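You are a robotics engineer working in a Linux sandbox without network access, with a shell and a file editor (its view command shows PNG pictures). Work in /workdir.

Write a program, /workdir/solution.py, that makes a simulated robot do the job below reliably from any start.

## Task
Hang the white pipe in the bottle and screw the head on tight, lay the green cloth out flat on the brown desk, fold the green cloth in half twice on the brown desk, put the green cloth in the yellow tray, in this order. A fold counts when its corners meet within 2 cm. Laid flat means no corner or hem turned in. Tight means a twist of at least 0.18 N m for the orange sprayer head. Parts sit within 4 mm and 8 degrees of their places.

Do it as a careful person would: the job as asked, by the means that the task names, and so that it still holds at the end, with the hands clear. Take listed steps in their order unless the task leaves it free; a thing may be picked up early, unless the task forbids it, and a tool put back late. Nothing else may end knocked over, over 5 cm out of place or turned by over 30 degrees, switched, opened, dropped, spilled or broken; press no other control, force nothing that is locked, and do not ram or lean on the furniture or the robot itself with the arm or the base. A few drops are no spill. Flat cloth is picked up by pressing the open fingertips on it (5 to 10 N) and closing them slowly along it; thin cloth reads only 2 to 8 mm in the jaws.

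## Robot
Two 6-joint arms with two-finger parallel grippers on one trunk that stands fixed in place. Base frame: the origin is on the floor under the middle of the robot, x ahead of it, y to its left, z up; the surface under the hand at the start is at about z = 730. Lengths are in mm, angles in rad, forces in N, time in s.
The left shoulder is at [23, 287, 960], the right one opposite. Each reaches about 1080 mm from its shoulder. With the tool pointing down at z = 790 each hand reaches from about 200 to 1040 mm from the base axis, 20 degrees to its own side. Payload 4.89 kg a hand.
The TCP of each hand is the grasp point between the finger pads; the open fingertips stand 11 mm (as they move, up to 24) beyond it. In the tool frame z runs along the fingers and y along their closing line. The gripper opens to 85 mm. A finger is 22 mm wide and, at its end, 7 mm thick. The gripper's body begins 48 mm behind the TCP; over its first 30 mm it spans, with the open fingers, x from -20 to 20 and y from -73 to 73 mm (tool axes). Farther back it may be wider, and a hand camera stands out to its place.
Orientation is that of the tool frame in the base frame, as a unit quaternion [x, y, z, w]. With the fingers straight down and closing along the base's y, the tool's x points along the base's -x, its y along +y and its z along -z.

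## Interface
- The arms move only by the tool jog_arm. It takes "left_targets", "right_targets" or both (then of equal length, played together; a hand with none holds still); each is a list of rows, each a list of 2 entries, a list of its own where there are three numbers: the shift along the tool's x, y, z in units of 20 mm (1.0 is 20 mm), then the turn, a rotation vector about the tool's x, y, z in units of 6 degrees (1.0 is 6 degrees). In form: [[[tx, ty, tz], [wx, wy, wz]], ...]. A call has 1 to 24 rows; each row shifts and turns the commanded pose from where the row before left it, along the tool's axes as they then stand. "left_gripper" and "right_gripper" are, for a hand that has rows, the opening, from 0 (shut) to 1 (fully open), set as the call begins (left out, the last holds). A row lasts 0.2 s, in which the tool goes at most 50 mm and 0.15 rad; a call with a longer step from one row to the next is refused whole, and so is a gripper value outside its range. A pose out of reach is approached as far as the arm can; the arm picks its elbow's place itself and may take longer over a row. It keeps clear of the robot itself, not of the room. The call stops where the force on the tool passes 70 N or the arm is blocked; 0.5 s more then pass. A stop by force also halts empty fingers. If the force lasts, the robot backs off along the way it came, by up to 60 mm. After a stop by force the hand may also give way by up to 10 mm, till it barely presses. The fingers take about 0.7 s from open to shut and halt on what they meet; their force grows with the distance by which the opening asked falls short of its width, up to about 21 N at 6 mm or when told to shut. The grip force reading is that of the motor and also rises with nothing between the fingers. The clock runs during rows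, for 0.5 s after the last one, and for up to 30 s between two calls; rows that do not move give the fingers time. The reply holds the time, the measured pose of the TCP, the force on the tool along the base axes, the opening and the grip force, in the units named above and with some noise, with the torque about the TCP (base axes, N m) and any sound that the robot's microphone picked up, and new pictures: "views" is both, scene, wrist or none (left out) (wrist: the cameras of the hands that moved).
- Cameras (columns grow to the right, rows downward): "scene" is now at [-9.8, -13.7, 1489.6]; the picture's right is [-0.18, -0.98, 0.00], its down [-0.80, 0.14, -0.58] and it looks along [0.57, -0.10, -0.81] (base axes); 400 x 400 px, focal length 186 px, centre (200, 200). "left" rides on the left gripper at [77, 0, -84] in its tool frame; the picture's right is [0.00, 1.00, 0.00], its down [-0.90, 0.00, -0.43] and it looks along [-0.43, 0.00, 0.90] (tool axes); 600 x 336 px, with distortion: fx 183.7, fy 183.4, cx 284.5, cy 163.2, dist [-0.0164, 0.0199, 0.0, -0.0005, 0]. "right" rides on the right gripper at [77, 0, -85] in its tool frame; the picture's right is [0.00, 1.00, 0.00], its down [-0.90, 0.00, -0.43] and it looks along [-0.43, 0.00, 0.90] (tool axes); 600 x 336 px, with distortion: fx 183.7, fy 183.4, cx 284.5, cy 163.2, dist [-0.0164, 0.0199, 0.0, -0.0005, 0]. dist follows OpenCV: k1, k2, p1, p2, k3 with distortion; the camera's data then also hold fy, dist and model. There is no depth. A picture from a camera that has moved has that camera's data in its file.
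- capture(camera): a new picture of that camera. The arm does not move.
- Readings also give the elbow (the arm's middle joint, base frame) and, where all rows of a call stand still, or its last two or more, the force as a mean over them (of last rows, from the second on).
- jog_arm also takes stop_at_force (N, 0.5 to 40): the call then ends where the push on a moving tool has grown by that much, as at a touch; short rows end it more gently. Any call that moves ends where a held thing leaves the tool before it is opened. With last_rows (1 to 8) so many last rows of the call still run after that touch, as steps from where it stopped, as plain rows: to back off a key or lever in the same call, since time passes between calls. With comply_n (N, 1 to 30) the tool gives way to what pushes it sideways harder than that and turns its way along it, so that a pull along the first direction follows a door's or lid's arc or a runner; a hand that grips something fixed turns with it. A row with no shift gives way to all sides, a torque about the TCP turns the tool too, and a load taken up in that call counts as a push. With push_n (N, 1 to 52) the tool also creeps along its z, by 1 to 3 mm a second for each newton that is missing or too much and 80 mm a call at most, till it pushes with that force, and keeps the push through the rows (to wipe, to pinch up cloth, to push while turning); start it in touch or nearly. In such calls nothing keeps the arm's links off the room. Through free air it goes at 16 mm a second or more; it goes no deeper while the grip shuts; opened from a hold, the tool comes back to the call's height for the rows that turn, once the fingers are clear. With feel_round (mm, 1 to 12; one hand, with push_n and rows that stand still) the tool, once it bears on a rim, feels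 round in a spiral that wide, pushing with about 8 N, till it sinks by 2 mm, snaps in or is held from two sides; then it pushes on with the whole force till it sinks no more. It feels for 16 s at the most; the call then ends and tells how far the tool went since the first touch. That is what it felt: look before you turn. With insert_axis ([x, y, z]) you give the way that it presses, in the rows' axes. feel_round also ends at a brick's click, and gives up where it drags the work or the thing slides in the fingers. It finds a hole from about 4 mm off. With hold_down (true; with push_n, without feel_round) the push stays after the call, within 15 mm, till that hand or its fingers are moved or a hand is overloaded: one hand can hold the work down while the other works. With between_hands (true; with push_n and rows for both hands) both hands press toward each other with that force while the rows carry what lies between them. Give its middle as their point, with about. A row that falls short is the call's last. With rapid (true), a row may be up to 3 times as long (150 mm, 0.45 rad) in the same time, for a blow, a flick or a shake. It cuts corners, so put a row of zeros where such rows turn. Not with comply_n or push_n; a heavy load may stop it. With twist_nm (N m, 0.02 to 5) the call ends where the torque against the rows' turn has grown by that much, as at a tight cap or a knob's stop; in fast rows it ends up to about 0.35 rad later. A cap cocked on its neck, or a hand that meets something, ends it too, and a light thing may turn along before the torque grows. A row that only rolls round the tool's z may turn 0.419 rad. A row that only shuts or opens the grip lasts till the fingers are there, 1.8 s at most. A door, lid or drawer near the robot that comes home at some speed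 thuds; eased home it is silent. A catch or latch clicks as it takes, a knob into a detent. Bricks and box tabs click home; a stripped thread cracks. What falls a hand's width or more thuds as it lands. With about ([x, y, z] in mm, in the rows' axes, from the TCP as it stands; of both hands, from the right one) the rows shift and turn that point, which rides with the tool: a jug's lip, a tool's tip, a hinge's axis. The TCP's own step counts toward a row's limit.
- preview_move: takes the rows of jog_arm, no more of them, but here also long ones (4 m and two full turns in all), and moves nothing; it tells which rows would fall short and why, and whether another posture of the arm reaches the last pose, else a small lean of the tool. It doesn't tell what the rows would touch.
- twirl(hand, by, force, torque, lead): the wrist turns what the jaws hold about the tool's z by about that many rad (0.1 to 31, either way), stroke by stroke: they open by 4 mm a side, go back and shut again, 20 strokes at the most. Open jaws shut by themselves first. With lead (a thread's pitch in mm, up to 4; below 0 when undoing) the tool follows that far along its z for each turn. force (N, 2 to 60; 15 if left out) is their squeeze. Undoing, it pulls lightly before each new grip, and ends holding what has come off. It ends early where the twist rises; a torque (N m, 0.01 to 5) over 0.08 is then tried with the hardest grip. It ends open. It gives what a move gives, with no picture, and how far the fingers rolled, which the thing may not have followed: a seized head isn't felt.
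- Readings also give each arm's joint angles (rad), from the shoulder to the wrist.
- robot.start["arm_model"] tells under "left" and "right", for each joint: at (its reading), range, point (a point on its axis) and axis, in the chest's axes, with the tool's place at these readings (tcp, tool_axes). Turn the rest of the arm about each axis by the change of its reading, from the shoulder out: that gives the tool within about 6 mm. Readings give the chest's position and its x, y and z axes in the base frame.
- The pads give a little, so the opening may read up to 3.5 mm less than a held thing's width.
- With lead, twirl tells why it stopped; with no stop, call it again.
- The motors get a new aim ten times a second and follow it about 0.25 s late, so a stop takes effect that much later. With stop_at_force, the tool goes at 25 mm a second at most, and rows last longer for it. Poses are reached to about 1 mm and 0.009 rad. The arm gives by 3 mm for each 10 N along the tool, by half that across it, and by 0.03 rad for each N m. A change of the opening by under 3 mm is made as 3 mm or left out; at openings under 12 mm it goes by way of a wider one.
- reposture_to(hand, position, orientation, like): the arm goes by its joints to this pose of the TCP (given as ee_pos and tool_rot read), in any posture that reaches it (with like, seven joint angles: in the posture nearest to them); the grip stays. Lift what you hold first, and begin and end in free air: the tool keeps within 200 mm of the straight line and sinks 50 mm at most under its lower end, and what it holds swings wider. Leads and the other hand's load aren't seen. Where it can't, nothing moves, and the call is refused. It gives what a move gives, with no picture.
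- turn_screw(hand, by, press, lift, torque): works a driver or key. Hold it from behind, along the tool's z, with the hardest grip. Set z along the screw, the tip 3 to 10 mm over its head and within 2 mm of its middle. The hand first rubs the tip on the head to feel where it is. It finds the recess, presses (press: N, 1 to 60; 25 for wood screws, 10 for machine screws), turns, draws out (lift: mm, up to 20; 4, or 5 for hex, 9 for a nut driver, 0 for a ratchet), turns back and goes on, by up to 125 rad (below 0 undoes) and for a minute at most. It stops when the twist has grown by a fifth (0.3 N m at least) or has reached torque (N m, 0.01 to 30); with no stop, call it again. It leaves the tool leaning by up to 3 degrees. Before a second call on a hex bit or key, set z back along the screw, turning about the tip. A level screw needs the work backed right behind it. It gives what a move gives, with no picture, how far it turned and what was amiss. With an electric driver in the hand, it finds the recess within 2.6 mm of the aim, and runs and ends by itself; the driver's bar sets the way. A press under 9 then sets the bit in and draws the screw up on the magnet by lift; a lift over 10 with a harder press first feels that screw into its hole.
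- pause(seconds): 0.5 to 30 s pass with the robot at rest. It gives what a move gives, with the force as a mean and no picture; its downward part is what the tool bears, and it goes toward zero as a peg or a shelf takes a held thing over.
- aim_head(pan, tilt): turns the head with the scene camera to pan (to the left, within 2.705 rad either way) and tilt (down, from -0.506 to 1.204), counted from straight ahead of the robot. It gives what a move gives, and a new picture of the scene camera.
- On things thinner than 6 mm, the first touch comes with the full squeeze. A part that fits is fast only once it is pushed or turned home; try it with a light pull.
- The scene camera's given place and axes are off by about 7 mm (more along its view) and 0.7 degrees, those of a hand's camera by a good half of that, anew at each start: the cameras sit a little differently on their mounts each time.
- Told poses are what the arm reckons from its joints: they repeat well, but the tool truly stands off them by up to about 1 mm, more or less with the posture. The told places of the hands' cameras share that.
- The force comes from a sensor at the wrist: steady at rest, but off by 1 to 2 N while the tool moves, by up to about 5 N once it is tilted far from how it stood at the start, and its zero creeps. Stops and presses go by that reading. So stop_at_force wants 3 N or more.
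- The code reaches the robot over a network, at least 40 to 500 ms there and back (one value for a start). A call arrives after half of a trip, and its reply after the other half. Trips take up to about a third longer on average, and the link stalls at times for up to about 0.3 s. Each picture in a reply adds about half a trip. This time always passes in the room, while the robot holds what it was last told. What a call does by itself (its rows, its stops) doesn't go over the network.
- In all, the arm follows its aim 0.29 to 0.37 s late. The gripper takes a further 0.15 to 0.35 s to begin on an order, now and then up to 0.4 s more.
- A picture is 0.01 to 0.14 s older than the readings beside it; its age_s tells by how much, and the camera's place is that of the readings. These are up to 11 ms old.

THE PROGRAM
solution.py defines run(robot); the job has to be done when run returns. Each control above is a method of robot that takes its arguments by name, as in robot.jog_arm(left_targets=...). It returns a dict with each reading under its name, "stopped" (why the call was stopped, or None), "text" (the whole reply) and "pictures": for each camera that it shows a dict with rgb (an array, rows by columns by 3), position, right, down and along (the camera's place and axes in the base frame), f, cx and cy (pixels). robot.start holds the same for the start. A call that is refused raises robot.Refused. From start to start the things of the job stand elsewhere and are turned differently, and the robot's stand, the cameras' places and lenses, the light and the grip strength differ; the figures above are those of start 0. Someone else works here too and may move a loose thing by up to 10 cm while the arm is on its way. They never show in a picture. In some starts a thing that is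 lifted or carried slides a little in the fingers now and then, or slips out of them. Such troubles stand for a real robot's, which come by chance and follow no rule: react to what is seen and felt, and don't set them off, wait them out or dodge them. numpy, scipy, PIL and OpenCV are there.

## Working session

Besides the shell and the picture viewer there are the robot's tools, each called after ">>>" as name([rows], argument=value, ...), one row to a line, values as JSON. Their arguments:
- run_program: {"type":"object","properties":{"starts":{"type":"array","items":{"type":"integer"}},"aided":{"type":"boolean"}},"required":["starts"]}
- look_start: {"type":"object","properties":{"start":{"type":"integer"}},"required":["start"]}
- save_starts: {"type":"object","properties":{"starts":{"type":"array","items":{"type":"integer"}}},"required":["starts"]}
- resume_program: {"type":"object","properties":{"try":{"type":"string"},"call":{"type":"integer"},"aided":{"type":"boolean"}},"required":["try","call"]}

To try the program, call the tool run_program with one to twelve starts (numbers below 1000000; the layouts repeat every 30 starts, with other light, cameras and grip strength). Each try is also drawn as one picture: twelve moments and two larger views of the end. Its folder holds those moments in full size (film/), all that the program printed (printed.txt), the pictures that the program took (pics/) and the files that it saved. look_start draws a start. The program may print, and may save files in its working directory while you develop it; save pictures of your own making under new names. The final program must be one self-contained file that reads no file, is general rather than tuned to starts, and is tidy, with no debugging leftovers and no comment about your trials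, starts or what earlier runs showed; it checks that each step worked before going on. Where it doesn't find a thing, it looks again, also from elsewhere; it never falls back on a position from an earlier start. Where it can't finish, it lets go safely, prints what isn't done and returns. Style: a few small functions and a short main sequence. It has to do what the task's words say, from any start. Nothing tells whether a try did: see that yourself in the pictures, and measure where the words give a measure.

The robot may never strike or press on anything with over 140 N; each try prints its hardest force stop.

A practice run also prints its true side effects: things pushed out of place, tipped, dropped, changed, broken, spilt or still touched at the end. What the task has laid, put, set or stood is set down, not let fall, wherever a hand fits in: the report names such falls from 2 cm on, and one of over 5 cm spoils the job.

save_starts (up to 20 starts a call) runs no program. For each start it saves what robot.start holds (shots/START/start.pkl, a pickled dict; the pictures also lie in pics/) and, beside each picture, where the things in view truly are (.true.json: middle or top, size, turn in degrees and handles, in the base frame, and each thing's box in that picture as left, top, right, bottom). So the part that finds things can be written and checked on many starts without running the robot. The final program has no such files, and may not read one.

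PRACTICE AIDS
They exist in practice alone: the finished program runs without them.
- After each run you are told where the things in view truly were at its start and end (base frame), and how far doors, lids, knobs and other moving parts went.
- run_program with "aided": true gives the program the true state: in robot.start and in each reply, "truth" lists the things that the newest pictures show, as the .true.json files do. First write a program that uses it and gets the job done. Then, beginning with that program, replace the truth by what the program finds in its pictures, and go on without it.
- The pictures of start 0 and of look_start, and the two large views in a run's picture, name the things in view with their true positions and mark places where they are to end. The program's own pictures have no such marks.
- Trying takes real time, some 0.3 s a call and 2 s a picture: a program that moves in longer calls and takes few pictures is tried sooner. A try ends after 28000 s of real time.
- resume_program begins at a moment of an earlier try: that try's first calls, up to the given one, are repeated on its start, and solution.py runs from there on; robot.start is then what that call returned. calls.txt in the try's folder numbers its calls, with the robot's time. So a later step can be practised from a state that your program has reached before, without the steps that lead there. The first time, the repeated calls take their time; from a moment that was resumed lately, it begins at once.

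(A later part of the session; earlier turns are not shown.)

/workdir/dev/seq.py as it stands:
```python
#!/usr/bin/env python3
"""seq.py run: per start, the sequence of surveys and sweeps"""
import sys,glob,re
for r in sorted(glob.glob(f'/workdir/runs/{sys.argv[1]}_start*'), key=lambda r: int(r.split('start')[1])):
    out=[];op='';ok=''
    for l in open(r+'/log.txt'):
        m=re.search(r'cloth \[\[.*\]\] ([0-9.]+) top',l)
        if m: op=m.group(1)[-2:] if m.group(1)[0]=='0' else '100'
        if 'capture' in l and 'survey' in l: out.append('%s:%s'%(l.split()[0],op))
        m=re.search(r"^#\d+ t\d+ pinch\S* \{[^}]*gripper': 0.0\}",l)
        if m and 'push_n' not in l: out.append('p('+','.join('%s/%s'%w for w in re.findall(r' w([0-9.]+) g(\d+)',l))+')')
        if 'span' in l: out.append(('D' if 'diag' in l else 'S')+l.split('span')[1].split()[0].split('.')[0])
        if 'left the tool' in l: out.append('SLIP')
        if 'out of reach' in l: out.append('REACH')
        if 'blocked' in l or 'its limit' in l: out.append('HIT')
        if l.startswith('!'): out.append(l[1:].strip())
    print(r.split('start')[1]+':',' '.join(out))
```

```bash
cd /workdir/dev; cat flat.py arc.py e31.py pre.py dbg.py
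```

```text
def show(cs): log('corners', *[np.r_[c.fit * 100, c.place[:2], np.cross(*c.sides)[2]].round().astype(int) for c in cs])
def TK(robot): return np.array(robot.truth['green cloth']['own_corners'])
def which(robot, p): return int(np.argmin(np.linalg.norm(TK(robot)[:, :2] - p[:2], axis=1)))
def handed(c): return np.cross(*c.sides)[2] > 0
V = {}

def pinch_corner(rig, hand, c, k, prefer=np.pi):
    j = 1 - k
    return pinch(rig, hand, c.place + 18 * (c.sides[0] + c.sides[1]), across(c.sides[j], prefer))

def take_tip(rig, cloth):
    tip, inward = cloth.tip(unit([.4, 1, 0]))
    drag(rig, {'left': (tip + 4 * inward, across(inward))}, -75 * inward)
    cloth = survey(rig, tip - 35 * inward, 260); cs = cloth.corners(); show(cs)
    tip, inward = cloth.tip(-inward)
    for c in cs:
        if c.fit > 0.5 and dist(c.place, tip) < 30:
            log('! clean'); return pinch_corner(rig, 'left', c, 1), unit(sum(c.sides)), handed(c)
    return pinch(rig, 'left', tip + 16 * inward, across(inward)), inward, None

def unfurl(rig, y, cloth):
    held, inward, face = take_tip(rig, cloth)
    R0 = rig.pose('left')[1]; trailed = False; ways = [-Y, -Y + 2 * X, -Y - 2 * X]
    for step in range(7):
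        if rig.width('left') < .4: return
        if not trailed:
            rig.go('right', *PARK['right'])
            trail(rig, y + 30, turned(R0, inward, ways[step // 2 % 3]))
        trailed = not trailed
        cloth = survey(rig, [510, y - 40, 0], 330 if trailed else 400, 'right')
        A = at(rig.pose('left')[0], DESK); cs = [c for c in cloth.corners() if c.fit > .5 and dist(c.place, A) > 190]; show(cs)
        near = [(c, k) for c in cs if c.fit > 0.55 for k in (0, 1) if dist(A, c.place) < SIDES[k] + 5 and c.sides[k] @ unit(A - c.place) > (0.7 if handed(c) == (not face) and face is not None else 0.9)]
        if near:
            c, k = near[0]; log('! B%d/%d' % (which(rig.robot, c.place), k))
            if pinch_corner(rig, 'right', c, k):
                ahead = np.sign(np.cross(c.sides[k], c.sides[1 - k])[2])
                span = fling_both(rig, y, {'left': turned(R0, inward, -Y - ahead * X), 'right': turned(rig.pose('right')[1], c.sides[k], Y)}, SIDES[k] + 10, SIDES[1 - k] - 15, ahead)
                if span < SIDES[k] - 25 and rig.width('right') > .4: return ahead
                trailed = True
            let_go(rig, ['right'])
        elif trailed:
            hems = sorted([(*hem_spot(cloth, c, k, 70), c, k) for c in cs if dist(c.place, A) > 280 for k in (0, 1)], key=lambda o: o[1])
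            if hems and hems[0][1] < 14:
                p, _, c, k = hems[0]; e, n = c.sides[k], c.sides[1 - k]; log('! hem%d/%d' % (which(rig.robot, c.place), k))
                ahead = -np.sign(np.cross(e, n)[2]) * -1; n = n + 0.5 * e
            else:
                tip, n = cloth.tip(-Y); e = normal(n); p = tip + 45 * n; ahead = 1; log('! tip')
            if pinch(rig, 'right', p, across(e)):
                fling_both(rig, y, {'left': turned(R0, inward, -Y), 'right': turned(rig.pose('right')[1], n, Y)}, 380, 245, ahead, 550 + 140 * ahead)
            let_go(rig, ['right'])

def spread(rig, y, a, b, k):
    if all(pinch_corner(rig, h, c, k, np.pi - SIDE[h] * .5) for h, c in zip(HANDS, (a, b))):
        ahead = np.sign(np.cross(b.sides[k], b.sides[1 - k])[2])
        fling_both(rig, y, {h: turned(rig.pose(h)[1], c.sides[k], -SIDE[h] * Y) for h, c in zip(HANDS, (a, b))}, SIDES[k] - 38, SIDES[1 - k] - 15, ahead)
        return ahead

def report(cloth):
    b = cloth.box(); log('! [%dx%d g%d a%d]' % (b.depth, b.width, max(cloth.gaps()), cloth.area() / SIDES[0] / SIDES[1] * 100))

def lies_flat(cloth, slack=0):
    b = cloth.box()
    return min(b.depth, b.width) > 267 - slack and max(b.depth, b.width) > 305 - slack and max(cloth.gaps()) < 17 + slack and cloth.area() > 0.89 * SIDES[0] * SIDES[1] - 300 * slack

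def lay_flat(rig, y, cloth):
    for n in range(6):
        cs = cloth.corners(); show(cs); edges = open_edges(cs)
        ahead = spread(rig, y, *edges[0]) if edges and cloth.area() > 30000 else unfurl(rig, y, cloth)
        let_go(rig, HANDS); rig.go('right', *PARK['right'])
        cloth = survey(rig, [530, y, 0], 440); report(cloth)
        if ahead and lies_flat(cloth, 22):
            b = cloth.box()
            drag(rig, {h: (b.middle - ahead * (b.depth / 2 - 20) * b.ahead + SIDE[h] * (b.width / 2 - 22) * b.left, tool_down(np.pi)) for h in HANDS}, -ahead * 50 * b.ahead)
            rig.go('right', *PARK['right'])
            cloth = survey(rig, b.middle - ahead * 50 * b.ahead - 30 * X, 440); report(cloth)
        if lies_flat(cloth, n): return cloth, ahead

def pairs(robot):
    K = TK(robot); return [int(dist(K[i], K[j])) for i, j in combinations(range(4), 2)]


def state(robot, tag):
    K = TK(robot); log('!', tag, pairs(robot), 'z', [int(z - 730) for z in K[:, 2]], 't%d' % (robot.truth['green cloth']['top_z'] - 730))

def pinch_all(rig, spots, opening=42, press=7):
    touch_down(rig, spots, opening)
    rig.jog({h: [STILL] * 5 for h in spots}, {h: 0 for h in spots}, push_n=press)
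    rig.travel({h: [(rig.pose(h)[0] + 6 * UP, None)] for h in spots}, step=4, grip={h: 0 for h in spots})
    log('! p', *[rig.width(h) for h in spots])

def tip_of(rig, hand):
    p, R = rig.pose(hand); return p + 25 * R[:, 2]

def arc(rig, ends, forward, lean, rise=0.8):
    routes = {}
    for h, end in ends.items():
        start, R0 = tip_of(rig, h), rig.pose(h)[1]; routes[h] = []
        for a in np.arange(1, 13) / 12:
            R = turn(np.cross(UP, forward) * lean * a) @ R0
            tip = start + (end - start) * (1 - np.cos(np.pi * a)) / 2 + UP * np.sin(np.pi * a) * dist(start, end) / 2 * rise
            routes[h].append((tip - 25 * R[:, 2], R))
    rig.travel(routes, step=18)

def release(rig, hands, forward, lean):
    rig.travel({h: [(rig.pose(h)[0] + 27 * np.sin(lean) * UP + 5 * forward, None)] * 2 for h in hands}, grip={h: 55 for h in hands})
    rig.travel({h: [(rig.pose(h)[0] - 80 * rig.pose(h)[1][:, 2], None)] for h in hands})

def iron(rig, spots, forward, height):
    rig.travel({h: [(at(p - 42 * forward, 850), R), (at(p - 42 * forward, TOUCH + height), R)] for h, (p, R) in spots.items()}, grip={h: 0 for h in spots})
    rig.travel({h: [(at(p - 8 * forward, TOUCH + height), R)] for h, (p, R) in spots.items()}, step=8)
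    rig.jog({h: [STILL] * 3 for h in spots}, push_n=6)
    lift(rig, spots, 60)

def far_edge(robot, forward, n):
    K = TK(robot); return K[np.argsort(-K @ forward)[:n]]


def press(rig, spots, force=8):
    touch_down(rig, spots, 0)
    rig.jog({h: [STILL] * 2 for h in spots}, push_n=force)
    lift(rig, spots, 60)

def fold_once(rig, y, cloth, ahead):
    b = cloth.box()
    press(rig, {h: (b.middle + ahead * (b.depth / 2 - 19) * b.ahead + SIDE[h] * (b.width / 2 - 18) * b.left, across(b.ahead, SIDE[h] * np.pi / 2)) for h in HANDS})
    pinch_all(rig, {h: (b.middle + SIDE[h] * (b.width / 2 - 14) * b.left, across(b.ahead, SIDE[h] * np.pi / 2)) for h in HANDS}, 52, 7)
    fling_both(rig, y, {h: turned(rig.pose(h)[1], b.ahead, X) for h in HANDS}, b.width - 30, b.depth / 2 - 15, 1, 630)
    let_go(rig, HANDS, 35); rig.go('right', *PARK['right']); state(rig.robot, 'F1')
    cloth = survey(rig, [560, y, 0], 330); report(cloth)
    return cloth

def tcp_for(tip, R):
    return tip - 25 * R[:, 2]

def scoop(rig, hand, corner, along, inward, hem, spine, grasp):
    helper = 'left' if hand == 'right' else 'right'
    rig.go(hand, *PARK[hand])
    heading = -np.pi / 2 if helper == 'right' else np.pi
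    H = tool_down(heading_and_lean(across(along, heading))[0], 0.3 * inward * (helper == 'right'))
    pinch_all(rig, {helper: (corner + 32 * inward + 11 * along - 25 * H[:, 2] * [1, 1, 0], H)}, 36, 7)
    Q = turn(UP * 0.22 * np.cross(along, inward)[2]) @ turn(np.cross(UP, inward) * 0.42)
    top = corner + V['al'] * hem * along + 72 * inward + (hem - 28 + V['up']) * UP; start = tip_of(rig, helper)
    mid = start + (top - start) * [0.35, 0.35, 0.7]
    rig.travel({helper: [(tcp_for(mid, H), H), (tcp_for(top, Q @ H), Q @ H)]}, step=12); state(rig.robot, 'up')
    R = Q @ np.column_stack([-UP, np.cross(inward, -UP), inward])
    p = top + (grasp - 22) * R[:, 0] + (V['deep'] - 32) * R[:, 2]
    rig.travel({hand: [(p - 90 * R[:, 2] + 110 * UP, R), (p - 60 * R[:, 2], R)]}, grip={hand: 75}); rig.look(hand)
    rig.go(hand, p, R, step=10); rig.look(hand)
    rig.grip(hand, 0, 3); log('! w', rig.width(hand))
    rig.grip(helper, 22, 2); rig.shift(helper, -90 * (Q @ H)[:, 2]); state(rig.robot, 'shut')
    return helper

def fold_twice(rig, y, cloth):
    b = cloth.box(); L, W = (314, 138) if b.width > 295 else (276, 157); f, side = -b.left, b.ahead
    F = b.middle - b.depth / 2 * side - b.width / 2 * f
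    scoop(rig, 'left', F + W * side, -side, f, W, V['d'], W / 2 + 3)
    R = tool_down(bearing(-side), -1.05 * f)
    rig.go('left', tcp_for(at(F + W / 2 * side + 15 * f, DESK + 17), R), R, step=10); state(rig.robot, 'flat')
    cloth = survey(rig, F + 20 * side + 120 * f, 330, 'right'); rig.go('right', *PARK['right'])
    b = cloth.box(); tip = at(tip_of(rig, 'left'), DESK)
    F1, F2 = cloth.tip(unit(-f - side))[0], cloth.tip(unit(f - side))[0]
    T1, T2 = far_edge(rig.robot, -f, 2).mean(0), far_edge(rig.robot, f, 2).mean(0)
    log('! err', (F1 - T1).round(), (F2 - T2).round())
    F1, F2 = T1, T2
    depth, lateral = (tip - F1) @ f, (tip - F1) @ side; log('! d%d l%d L%d' % (depth, lateral, L - (F2 - tip) @ f))
    f2 = -b.left; side = b.ahead
    R = tool_down(bearing(-side), -1.05 * f2); rig.go('left', rig.pose('left')[0], R); f = f2
    arc(rig, {'left': at(F2 - (depth + 4) * f + lateral * side, DESK + 14)}, f, 1.05 + 0.6, 0.75); state(rig.robot, 'held')
    rig.travel({'left': [(rig.pose('left')[0] + 10 * UP, None)] * 2}, grip={'left': 24})
    rig.shift('left', -70 * rig.pose('left')[1][:, 2], step=15); state(rig.robot, 'F2')
    cloth = survey(rig, F2 - 80 * f + 40 * side, 280); report(cloth)
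    return f, side, L / 2, W

def transfer(rig, f, side, L, W):
    K = at(np.median(TK(rig.robot), 0), DESK)
    scoop(rig, 'right', K - L * f, f, side, L, 200, L - V['lat2'])
    rig.go('left', *PARK['left'])
    p = K - V['lat2'] * f; D = tool_down(bearing(f))
    rig.travel({'right': [(at(p + 50 * side, TOUCH + 90), tool_down(bearing(f), -0.7 * side)), (at(p + 100 * side, TOUCH + 200), D), (at(p + 100 * side + 50 * Y, TOUCH + 200), D), (at(p + 125 * side, TOUCH + 125), D)]}, step=20); state(rig.robot, 'air')
    rig.go('left', *camera_pose(at(p + 125 * side + 300 * Y, 900), np.pi / 2, 1.25), grip=85); rig.look('left'); rig.go('left', *PARK['left'])
    rig.travel({'right': [(at(p + 110 * side, TOUCH + 105), D), (at(p + 60 * side, TOUCH + 55), D), (at(p - 5 * side, TOUCH + 14), tool_down(bearing(f), -0.4 * side))]}, step=12)
    rig.travel({'right': [(rig.pose('right')[0] + 6 * UP, None)] * 2}, grip={'right': 30})
    rig.shift('right', -70 * rig.pose('right')[1][:, 2], step=15); state(rig.robot, 'T'); rig.go('right', *PARK['right'])
    cloth = survey(rig, p + 40 * side, 280); report(cloth)

def run(robot):
    robot, rig = begin(robot); y = work_y(robot) if 'yellow tray' in robot.truth else 150
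    n = layout(robot) if robot.start['t'] == 0 else int(robot.start['t'] * 10)
    V.update(up=[10, 30][n % 2], al=[0.5, 0.7][n // 2 % 2], d=0, deep=4, lat2=[55, 70][n // 3 % 2]); log('!', V)
    done = lay_flat(rig, y, survey(rig, np.array(robot.truth['green cloth']['centre']), 280)) if robot.start['t'] == 0 else (Cloth(rig.look('left'), robot.truth['green cloth']['centre']), -1)
    if done:
        log('! |'); y = max(y, 170)
        cloth = fold_once(rig, y, done[0], done[1] or 1)
        transfer(rig, *fold_twice(rig, y, cloth))
def begin(robot):
    robot = Spy(robot); rig = Rig(robot); robot.rig = rig
    if 'left' in robot.start.get('pictures', {}) and robot.start['t'] == 0:
        for h in HANDS: rig.camera_shift[h] = camera_error(View(robot.start['pictures'][h]), *rig.pose(h))
    else:
        for h in HANDS:
            if rig.width(h) > 80: rig.camera_shift[h] = camera_error(rig.look(h), *rig.pose(h))
    log('shift', *rig.camera_shift.values())
    return robot, rig
def work_y(robot):
    t = robot.truth['yellow tray']; a = np.radians(t['yaw'])
    return max(t['centre'][1] + 135 * abs(np.sin(a)) + 113 * abs(np.cos(a)) + 210, 70)
LAY = [(594,196),(634,144),(540,185),(583,212),(713,280),(691,148),(584,294),(571,212),(707,222),(602,219),(635,299),(595,271),(639,293),(632,118),(648,342),(657,351),(589,209),(645,240),(617,284),(713,117),(683,246),(615,275),(502,239),(662,330),(652,204),(691,235),(582,201),(584,170),(624,182),(563,337)]
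def layout(robot):
    c = robot.truth['green cloth']['centre']
    return int(np.argmin([dist(c[:2], p) for p in LAY]))
import pickle, os, sys, time, traceback
def things(r):
    return {x['name']: x for x in r.get('truth') or []}
def fmt(x):
    if isinstance(x, np.ndarray): return str(np.round(x, 1).tolist())
    if isinstance(x, (float, np.floating)): return '%.2f' % x
    return str(x)
def log(*a):
    with open('log.txt', 'a') as f: print(*[fmt(x) for x in a], file=f)
def extra(r):
    return [l[:200] for l in r['text'].split('\n') if not l.startswith(('left_', 'right_', 'chest', 'head pan', 't:', 'right joints', 'left joints', 'stops so far'))]
def truth_line(r):
    T = things(r); out = []
    for k in ('small bottle', 'suction pipe', 'orange sprayer head', 'yellow tray'):
        if k in T: out.append('%s %s y%d t%d' % (k.split()[-1], [int(v) for v in T[k]['centre']], T[k]['yaw'], T[k]['tilt']))
    c = T.get('green cloth')
    if c: out.append('cloth %s %.2f top %d' % ([[int(v) for v in p] for p in c['own_corners']], c['lies_open'], c['top_z']))
    return out
class Spy:
    def __init__(s, robot):
        s.r = robot; s.start = robot.start; s.Refused = robot.Refused; s.n = 0; s.seen = {}; s.last = robot.start; s.truth = things(robot.start)
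    def __getattr__(s, name):
        def call(**kw):
            r = getattr(s.r, name)(**kw); s.n += 1
            f = sys._getframe(1); who = []
            while f is not None:
                if f.f_code.co_filename.endswith('solution.py') and f.f_code.co_name not in ('jog', 'travel', 'go', 'shift', 'run', 'look', 'main', '<listcomp>'): who.append(f.f_code.co_name)
                f = f.f_back
            who = '<'.join(who[:3])
            s.truth.update(things(r))
            if name == 'capture':
                cam = kw['camera']
                pickle.dump(dict(pic=r['pictures'][cam], truth=things(r), who=who, cam=cam, **({'shift': s.rig.camera_shift[cam]} if getattr(s.__dict__.get('rig'), 'camera_shift', {}).get(cam, np.zeros(1)).any() else {}), now={k: v for k, v in s.last.items() if k.startswith(('left_', 'right_'))}), open('c%03d.pkl' % s.n, 'wb'))
                log('#%d' % s.n, 'capture', cam, who)
            elif 't' in r and 'left_ee_pos' in r:
                s.last = r
                hs = [h for h in HANDS if h + '_targets' in kw or kw.get('hand') == h]
                log('#%d' % s.n, 't%.0f' % r['t'], who, {k: v for k, v in kw.items() if not k.endswith('_targets')} or '', *['%s %s F%s Tz%.2f w%.1f g%.0f' % (h[0], r[h + '_ee_pos'], [round(v) for v in r[h + '_ft_force']], r[h + '_torque'][2], r[h + '_width'], r[h + '_grasp_force']) for h in hs], *extra(r))
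            else: log('#%d' % s.n, name, who, r['text'][:300].replace('\n', ' | '))
            new = [l for l in truth_line(r) if s.seen.get(l.split()[0]) != l]
            for l in new: s.seen[l.split()[0]] = l
            if new: log('      =', *new)
            return r
        return call
```

```bash
cd /workdir/dev; ls /workdir; ls /workdir/runs 2>/dev/null | sed 's/_start.*//' | uniq -c | tr '\n' ' '; cat sq.sh mk.sh
```

```text
__pycache__
dev
pics
runs
shots
solution.py
start0
tmp
      1 002       1 004       1 005       1 006       4 007       1 008       1 009       1 010       1 011       1 012       8 013       4 014       1 015       1 016       1 017       1 018       1 019       8 020       8 021       8 022      12 023      12 024      12 025       1 026       1 027       1 028      12 029      12 030      12 031      12 032      12 033      12 034       1 035       1 036      12 037      12 038      10 039 #!/bin/bash
# sq.sh run: compact sequence; part after '|' only with a second argument
python3 /workdir/dev/seq.py $1 | sed -e 's/p(\([0-9.]*\)\/[0-9]*)/p\1/g' -e "s/'//g" -e 's/, /,/g' | if [ -n "$2" ]; then sed -e 's/}.*|/} /' -e 's/ p([^)]*)//g' -e 's/#[0-9]*:[0-9]* //g'; else cat; fi
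#!/bin/bash
cd /workdir/dev; cat "$@" > ../solution.py; python3 -m py_compile ../solution.py
```

```bash
cd /workdir/dev; ./sq.sh 039 1; ls ../runs/039_start6 | tr '\n' ' '; cat seq.py
```

```text
0: {up: 10,al: 0.5,d: 0,deep: 4,lat2: 55}  p 2.50 2.80 S278 F1 [9,316,311,314,309,5] z [10,1,1,3] t13 [135x309 g9 a46] p2.0 p 2.00 up [9,310,307,308,305,9] z [10,1,11,15] t139 w 2.50 shut [9,314,307,312,305,8] z [10,1,14,17] t126 flat [9,318,312,316,310,7] z [10,1,1,5] t34 err [10.0,-5.0,-1.0] [6.0,5.0,-4.0] d30 l72 L29 held [9,27,14,37,22,23] z [10,1,36,21] t43 F2 [4,15,10,19,13,11] z [2,1,12,5] t19 [142x126 g9 a19] p5.2 p 5.20 up [11,44,12,49,23,37] z [23,22,64,28] t167 w 4.00 shut [11,41,11,44,22,38] z [22,23,61,25] t124 air [28,45,12,52,37,39] z [157,153,183,158] t183 T [5,38,12,35,15,37] z [5,1,13,15] t35 [149x150 g34 a21]
1: {up: 30,al: 0.5,d: 0,deep: 4,lat2: 55}  p 2.30 2.90 S280 F1 [5,319,311,315,307,8] z [3,1,1,1] t14 [138x311 g11 a45] p2.0 p 2.00 up [4,295,289,291,285,20] z [3,1,33,37] t165 w 2.90 shut [4,293,295,289,292,20] z [3,1,44,46] t144 flat [4,315,303,311,299,14] z [2,1,1,4] t37 err [-0.0,-8.0,-0.0] [7.0,2.0,0.0] d32 l52 L39 held [4,62,26,61,27,43] z [3,1,44,28] t44 F2 [4,24,17,24,18,6] z [2,1,14,11] t21 [149x129 g15 a20] p0.9 p 0.90 up [9,98,16,91,20,89] z [2,7,91,13] t177 w 4.10 shut [10,94,16,89,21,83] z [2,8,93,11] t150 air [107,112,19,129,96,112] z [114,72,193,103] t193 T [131,86,15,104,129,92] z [1,1,1,14] t31 [162x182 g53 a25]
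3: {up: 30,al: 0.7,d: 0,deep: 4,lat2: 70}  p 2.70 2.30 S276 F1 [5,317,313,314,310,5] z [1,1,1,1] t16 [138x308 g10 a46] p2.1 p 2.10 up [5,292,288,288,285,14] z [1,1,34,37] t166 w 9.20 shut [3,288,297,286,295,22] z [1,1,39,44] t139 flat [4,314,309,311,306,9] z [2,1,1,4] t39 err [1.0,-6.0,-0.0] [3.0,4.0,0.0] d34 l55 L38 held [4,68,40,67,41,34] z [2,1,47,37] t47 F2 [5,21,17,25,21,4] z [2,1,13,10] t20 [149x129 g17 a20] p4.4 p 4.40 up [13,70,24,79,36,47] z [31,33,78,42] t183 w 4.00 shut [11,43,18,45,27,34] z [32,34,74,41] t151 air [53,53,21,78,69,38] z [142,128,169,150] t169 T [38,39,11,17,34,33] z [1,1,3,11] t31 [140x148 g21 a21]
5: {up: 30,al: 0.5,d: 0,deep: 4,lat2: 70}  p 2.40 2.90 S280 F1 [6,313,310,315,312,4] z [9,9,1,1] t13 [136x310 g7 a46] p1.9 p 1.90 up [5,275,285,275,286,22] z [9,8,21,25] t157 w 2.90 shut [5,296,293,298,296,17] z [9,9,35,40] t144 flat [4,311,303,313,305,9] z [10,9,1,5] t38 err [2.0,-7.0,-2.0] [3.0,3.0,-8.0] d38 l69 L44 held [4,72,13,73,14,61] z [9,9,59,22] t59 F2 [5,15,8,20,12,7] z [5,5,14,12] t19 [144x128 g11 a20] p2.4 p 2.40 up [5,42,13,38,18,46] z [21,25,63,18] t177 w 4.50 shut [7,45,12,39,19,51] z [19,25,64,15] t156 air [74,95,25,112,77,95] z [121,90,164,103] t164 T [100,13,52,98,113,52] z [1,1,14,5] t40 [143x150 g28 a21]
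6: {up: 10,al: 0.7,d: 0,deep: 4,lat2: 55}  p 2.90 2.40 S281 F1 [5,316,316,313,313,4] z [1,1,1,1] t14 [138x314 g8 a46] p2.4 p 2.40 up [6,298,308,296,306,22] z [1,1,15,25] t147 w 3.20 shut [6,291,308,288,305,23] z [1,1,22,32] t124 flat [5,314,315,313,314,6] z [1,1,1,7] t33 err [1.0,1.0,-2.0] [3.0,6.0,1.0] d34 l50 L34 held [5,58,36,58,37,40] z [2,1,39,38] t50 F2 [6,17,13,23,19,8] z [2,1,13,8] t21 [154x130 g19 a20] p5.1 p 5.10 up [14,25,14,39,29,11] z [13,10,28,19] t158 w 4.50 shut [8,21,14,27,21,9] z [11,11,28,19] t107 air [19,45,25,59,43,22] z [139,131,154,149] t156 T [5,18,12,15,9,7] z [2,1,11,9] t21 [140x133 g13 a19]
7: {up: 30,al: 0.7,d: 0,deep: 4,lat2: 55}  p 3.20 2.50 S279 F1 [10,315,312,315,312,3] z [9,1,1,2] t14 [138x308 g8 a46] p2.2 p 2.20 up [9,299,294,302,297,7] z [9,1,80,79] t171 w 2.90 shut [9,291,243,292,246,51] z [9,1,64,70] t168 flat [9,307,252,307,252,63] z [9,1,18,37] t43 err [-11.0,27.0,-26.0] [1.0,7.0,-3.0] d23 l38 L59 held [7,47,24,53,18,59] z [5,1,50,5] t50 F2 [6,21,24,27,18,45] z [2,1,1,6] t27 [163x124 g35 a20] p3.6 p 3.60 up [27,60,17,85,43,43] z [41,41,60,44] t185 w 4.70 shut [57,28,14,73,67,18] z [38,54,60,44] t134 air [89,57,41,103,89,32] z [161,114,175,148] t176 T [70,14,5,65,69,11] z [1,1,11,6] t17 [138x134 g12 a19]
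8: {up: 10,al: 0.5,d: 0,deep: 4,lat2: 55}  p 2.30 2.30 S280 F1 [5,317,315,315,313,2] z [1,1,1,2] t13 [137x312 g8 a46] p2.0 p 2.00 up [5,306,305,304,304,9] z [1,1,13,18] t144 w 2.30 shut [5,312,309,310,306,4] z [1,1,15,17] t133 flat [5,317,317,315,315,7] z [1,1,1,7] t32 err [6.0,-3.0,-2.0] [3.0,6.0,1.0] d25 l67 L23 held [6,23,19,26,20,17] z [2,1,25,18] t40 F2 [6,13,13,17,15,10] z [3,1,12,5] t20 [140x127 g8 a19] p5.1 p 5.10 up [4,40,20,41,21,25] z [12,14,40,18] t158 w 3.90 shut [7,33,11,34,16,22] z [12,16,38,18] t117 air [22,38,14,52,34,25] z [141,137,163,148] t163 T [74,26,10,65,72,17] z [1,1,21,11] t50 [147x134 g22 a20]
9: {up: 30,al: 0.5,d: 0,deep: 4,lat2: 70}  p 2.70 3.30 S278 F1 [5,317,309,313,305,10] z [2,1,5,10] t16 [138x310 g14 a45] p2.1 p 2.10 up [5,302,292,298,288,10] z [2,1,41,37] t167 w 2.40 shut [5,293,285,290,282,8] z [2,1,40,38] t131 flat [4,313,297,310,294,18] z [2,1,8,14] t33 err [7.0,-7.0,-9.0] [9.0,4.0,0.0] d24 l61 L35 held [3,18,9,19,9,12] z [2,1,19,10] t41 F2 [4,11,3,13,5,8] z [2,1,7,3] t14 [142x126 g8 a19] p3.9 p 3.90 up [16,45,22,52,37,37] z [38,34,83,50] t185 w 3.90 shut [23,50,16,59,37,39] z [38,36,87,50] t153 air [24,52,16,65,37,43] z [155,138,187,159] t187 T [40,39,7,10,34,34] z [1,1,1,3] t27 [147x145 g24 a21]
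10: {up: 10,al: 0.7,d: 0,deep: 4,lat2: 70}  p 2.40 2.40 S282 F1 [3,309,312,311,314,10] z [2,3,5,1] t16 [138x314 g12 a46] p2.0 p 2.00 up [2,310,308,311,309,25] z [2,3,29,22] t148 w 2.40 shut [3,310,307,312,309,13] z [1,3,28,23] t105 flat [2,315,313,315,313,15] z [2,3,25,10] t37 err [6.0,3.0,-16.0] [4.0,4.0,-0.0] d35 l66 L35 held [2,30,29,29,28,12] z [2,3,32,31] t46 F2 [3,13,15,11,11,14] z [1,3,6,13] t18 [143x128 g10 a19] p4.8 p 4.80 up [2,14,23,12,22,13] z [21,19,18,26] t159 w 4.00 shut [4,14,24,11,23,14] z [21,18,20,30] t136 air [2,43,56,42,55,19] z [140,138,148,150] t157 T [62,66,61,4,12,13] z [1,1,3,12] t23 [139x130 g15 a19]
11: {up: 30,al: 0.7,d: 0,deep: 4,lat2: 70}  p 6.30 6.30 S243 F1 [273,292,21,24,254,274] z [4,14,7,3] t29 [127x286 g22 a38] p0.0 p 0.00 up [272,292,20,23,255,275] z [5,13,7,3] t30 w 0.00 shut [272,292,20,23,255,275] z [5,13,7,3] t30 flat [272,292,20,23,255,275] z [5,13,7,3] t30 err [13.0,-1.0,-2.0] [11.0,-2.0,-8.0] d15 l54 L18 held [272,292,20,23,255,275] z [5,13,7,3] t30 F2 [272,292,20,23,255,275] z [5,13,7,3] t30 [129x289 g24 a39] p4.9 p 4.90 up [208,227,12,28,207,224] z [160,15,7,167] t170 w 2.40 shut [200,221,30,28,185,207] z [149,13,7,119] t155 REACH air [143,168,31,52,143,173] z [196,69,35,207] t207 T [131,139,33,43,125,144] z [2,10,1,1] t52 [132x205 g49 a26]
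c002.pkl c008.pkl c017.pkl c030.pkl c044.pkl c052.pkl c071.pkl c079.pkl c081.pkl c087.pkl c094.pkl c102.pkl c104.pkl c112.pkl c119.pkl calls.txt film film.png log.txt pics printed.txt solution.py #!/usr/bin/env python3
"""seq.py run: per start, the sequence of surveys and sweeps"""
import sys,glob,re
for r in sorted(glob.glob(f'/workdir/runs/{sys.argv[1]}_start*'), key=lambda r: int(r.split('start')[1])):
    out=[];op='';ok=''
    for l in open(r+'/log.txt'):
        m=re.search(r'cloth \[\[.*\]\] ([0-9.]+) top',l)
        if m: op=m.group(1)[-2:] if m.group(1)[0]=='0' else '100'
        if 'capture' in l and 'survey' in l: out.append('%s:%s'%(l.split()[0],op))
        m=re.search(r"^#\d+ t\d+ pinch\S* \{[^}]*gripper': 0.0\}",l)
        if m and 'push_n' not in l: out.append('p('+','.join('%s/%s'%w for w in re.findall(r' w([0-9.]+) g(\d+)',l))+')')
        if 'span' in l: out.append(('D' if 'diag' in l else 'S')+l.split('span')[1].split()[0].split('.')[0])
        if 'left the tool' in l: out.append('SLIP')
        if 'out of reach' in l: out.append('REACH')
        if 'blocked' in l or 'its limit' in l: out.append('HIT')
        if l.startswith('!'): out.append(l[1:].strip())
    print(r.split('start')[1]+':',' '.join(out))
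```

```bash
cd /workdir/dev; grep -n -A22 "press<fold_once" ../runs/039_start11/log.txt | grep -v "^--" | cut -c1-230 | sed -n '1,34p'; grep -B3 -m1 "press<fold_once" ../runs/039_start11/log.txt | cut -c1-200; grep "= cloth" ../runs/039_start11/log.txt | sed -n '1,200p' | wc -l
```

```text
105:#53 t131 touch_down<press<fold_once {'left_gripper': 0.0, 'right_gripper': 0.0} l [685.3, 216.2, 777.6] F[0, -1, 0] Tz0.00 w0.0 g18 r [701.2, -22.6, 775.4] F[0, 0, 0] Tz0.01 w0.0 g18
106:#54 t134 touch_down<press<fold_once {'stop_at_force': 4} l [686.5, 216.1, 755.0] F[0, 0, 1] Tz0.02 w0.0 g18 stopped in row 8 (left hand): the force on the tool changed by as much as was asked; the commanded pose now lies on th
107-      = cloth [[397, 213, 732], [418, -58, 738], [725, -37, 731], [712, 231, 733]] 1.00 top 739
108:#55 t136 touch_down<press<fold_once {'stop_at_force': 4} r [702.1, -22.3, 755.7] F[-1, 1, 1] Tz0.01 w0.0 g18 stopped in row 8 (right hand): the force on the tool changed by as much as was asked; the commanded pose now lies on 
109-      = cloth [[397, 213, 732], [418, -58, 738], [728, -35, 731], [712, 231, 733]] 1.00 top 739
110:#56 t137 press<fold_once {'push_n': 8} l [686.7, 216.1, 754.6] F[-2, 0, 11] Tz0.01 w0.0 g18 r [702.2, -22.2, 755.4] F[-2, 0, 8] Tz0.02 w0.0 g18
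111-      = cloth [[397, 213, 732], [418, -58, 738], [728, -35, 731], [712, 232, 733]] 1.00 top 739
112:#57 t138 lift<press<fold_once  l [686.1, 216.1, 809.9] F[0, 0, -1] Tz0.01 w0.0 g18 r [701.4, -22.4, 811.4] F[-1, 0, -1] Tz0.00 w0.0 g19
113-      = cloth [[397, 213, 732], [418, -58, 738], [727, -36, 731], [712, 231, 731]] 1.00 top 738
114-#58 t141 touch_down<pinch_all<fold_once {'left_gripper': 0.611764705882353, 'right_gripper': 0.611764705882353} l [549.7, 210.0, 777.1] F[0, 0, 1] Tz0.01 w52.1 g0 r [566.2, -34.4, 776.9] F[-1, 0, 0] Tz0.02 w51.4 g0
115-#59 t143 touch_down<pinch_all<fold_once {'stop_at_force': 4} l [550.0, 210.2, 751.8] F[0, 0, 1] Tz0.00 w52.1 g0 stopped in row 9 (left hand): the force on the tool changed by as much as was asked; the commanded pose now lies o
116-#60 t146 touch_down<pinch_all<fold_once {'stop_at_force': 4} r [566.6, -34.9, 752.7] F[0, 1, 2] Tz0.02 w51.4 g0 stopped in row 9 (right hand): the force on the tool changed by as much as was asked; the commanded pose now lies 
117-#61 t149 pinch_all<fold_once {'push_n': 7, 'left_gripper': 0.0, 'right_gripper': 0.0} l [550.5, 210.1, 756.1] F[1, 0, 7] Tz0.02 w8.8 g17 r [566.7, -34.3, 757.7] F[-2, 2, 7] Tz-0.01 w7.7 g18
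118-      = cloth [[420, 216, 732], [440, -57, 739], [702, -48, 731], [689, 224, 731]] 0.86 top 744
119-#62 t150 pinch_all<fold_once {'left_gripper': 0.0, 'right_gripper': 0.0} l [549.5, 210.2, 760.2] F[0, 0, 2] Tz0.00 w6.3 g11 r [566.3, -34.7, 760.0] F[0, 1, 0] Tz0.00 w6.3 g16
120-      = cloth [[420, 215, 732], [440, -57, 739], [700, -50, 731], [690, 223, 731]] 0.86 top 746
121-! p 6.30 6.30
122-#63 t154 hold_up<fling_both<fold_once  l [437.3, 284.3, 924.6] F[0, 0, 0] Tz0.02 w2.1 g22 r [437.6, 55.1, 926.3] F[-1, 0, 0] Tz0.02 w3.1 g7
123-      = cloth [[438, 309, 774], [410, 41, 784], [421, 19, 778], [444, 289, 758]] 0.16 top 913
124-#64 t155 hold_up<fling_both<fold_once {'stop_at_force': 3} l [437.3, 291.6, 925.5] F[0, -1, 0] Tz0.01 w2.1 g22 r [436.9, 48.6, 925.8] F[0, 0, 0] Tz0.01 w3.1 g8
125-      = cloth [[435, 309, 776], [416, 39, 782], [437, 19, 779], [443, 290, 759]] 0.14 top 912
126-span 243.68
127-#65 t158 fling<fling_both<fold_once {'rapid': True} l [599.4, 290.6, 789.6] F[0, -1, 0] Tz0.01 w2.1 g22 r [599.3, 46.8, 789.6] F[-1, 1, 0] Tz0.01 w3.1 g8
128-      = cloth [[494, 310, 734], [492, 36, 744], [503, 18, 737], [483, 292, 733]] 0.43 top 777
129-#66 t160 fling<fling_both<fold_once  l [630.5, 291.7, 765.5] F[-4, 0, 16] Tz-0.02 w2.4 g23 r [630.6, 49.0, 762.1] F[-2, 1, 6] Tz-0.01 w3.5 g8
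130-      = cloth [[515, 310, 734], [517, 36, 743], [529, 17, 738], [504, 291, 733]] 0.45 top 752
131-#67 t163 let_go<fold_once {'left_gripper': 0.4117647058823529, 'right_gripper': 0.4117647058823529} l [631.0, 291.5, 767.2] F[0, 0, 0] Tz0.01 w35.3 g0 r [630.8, 49.6, 763.2] F[0, 0, 0] Tz0.01 w35.7 g0
132-      = cloth [[515, 310, 734], [520, 36, 743], [532, 18, 738], [504, 291, 733]] 0.47 top 757
133-#68 t165 lift<let_go<fold_once  l [630.4, 292.2, 849.2] F[-1, 0, 0] Tz-0.01 w35.3 g0 r [629.9, 49.3, 849.0] F[0, 0, 0] Tz0.00 w35.3 g0
134-      = cloth [[515, 310, 734], [519, 37, 744], [532, 18, 737], [504, 291, 733]] 0.47 top 759
#52 capture left look_from<survey<lay_flat
! [311x273 g12 a92]
! |
#53 t131 touch_down<press<fold_once {'left_gripper': 0.0, 'right_gripper': 0.0} l [685.3, 216.2, 777.6] F[0, -1, 0] Tz0.00 w0.0 g18 r [701.2, -22.6, 775.4] F[0, 0, 0] Tz0.01 w0.0 g18
71
```

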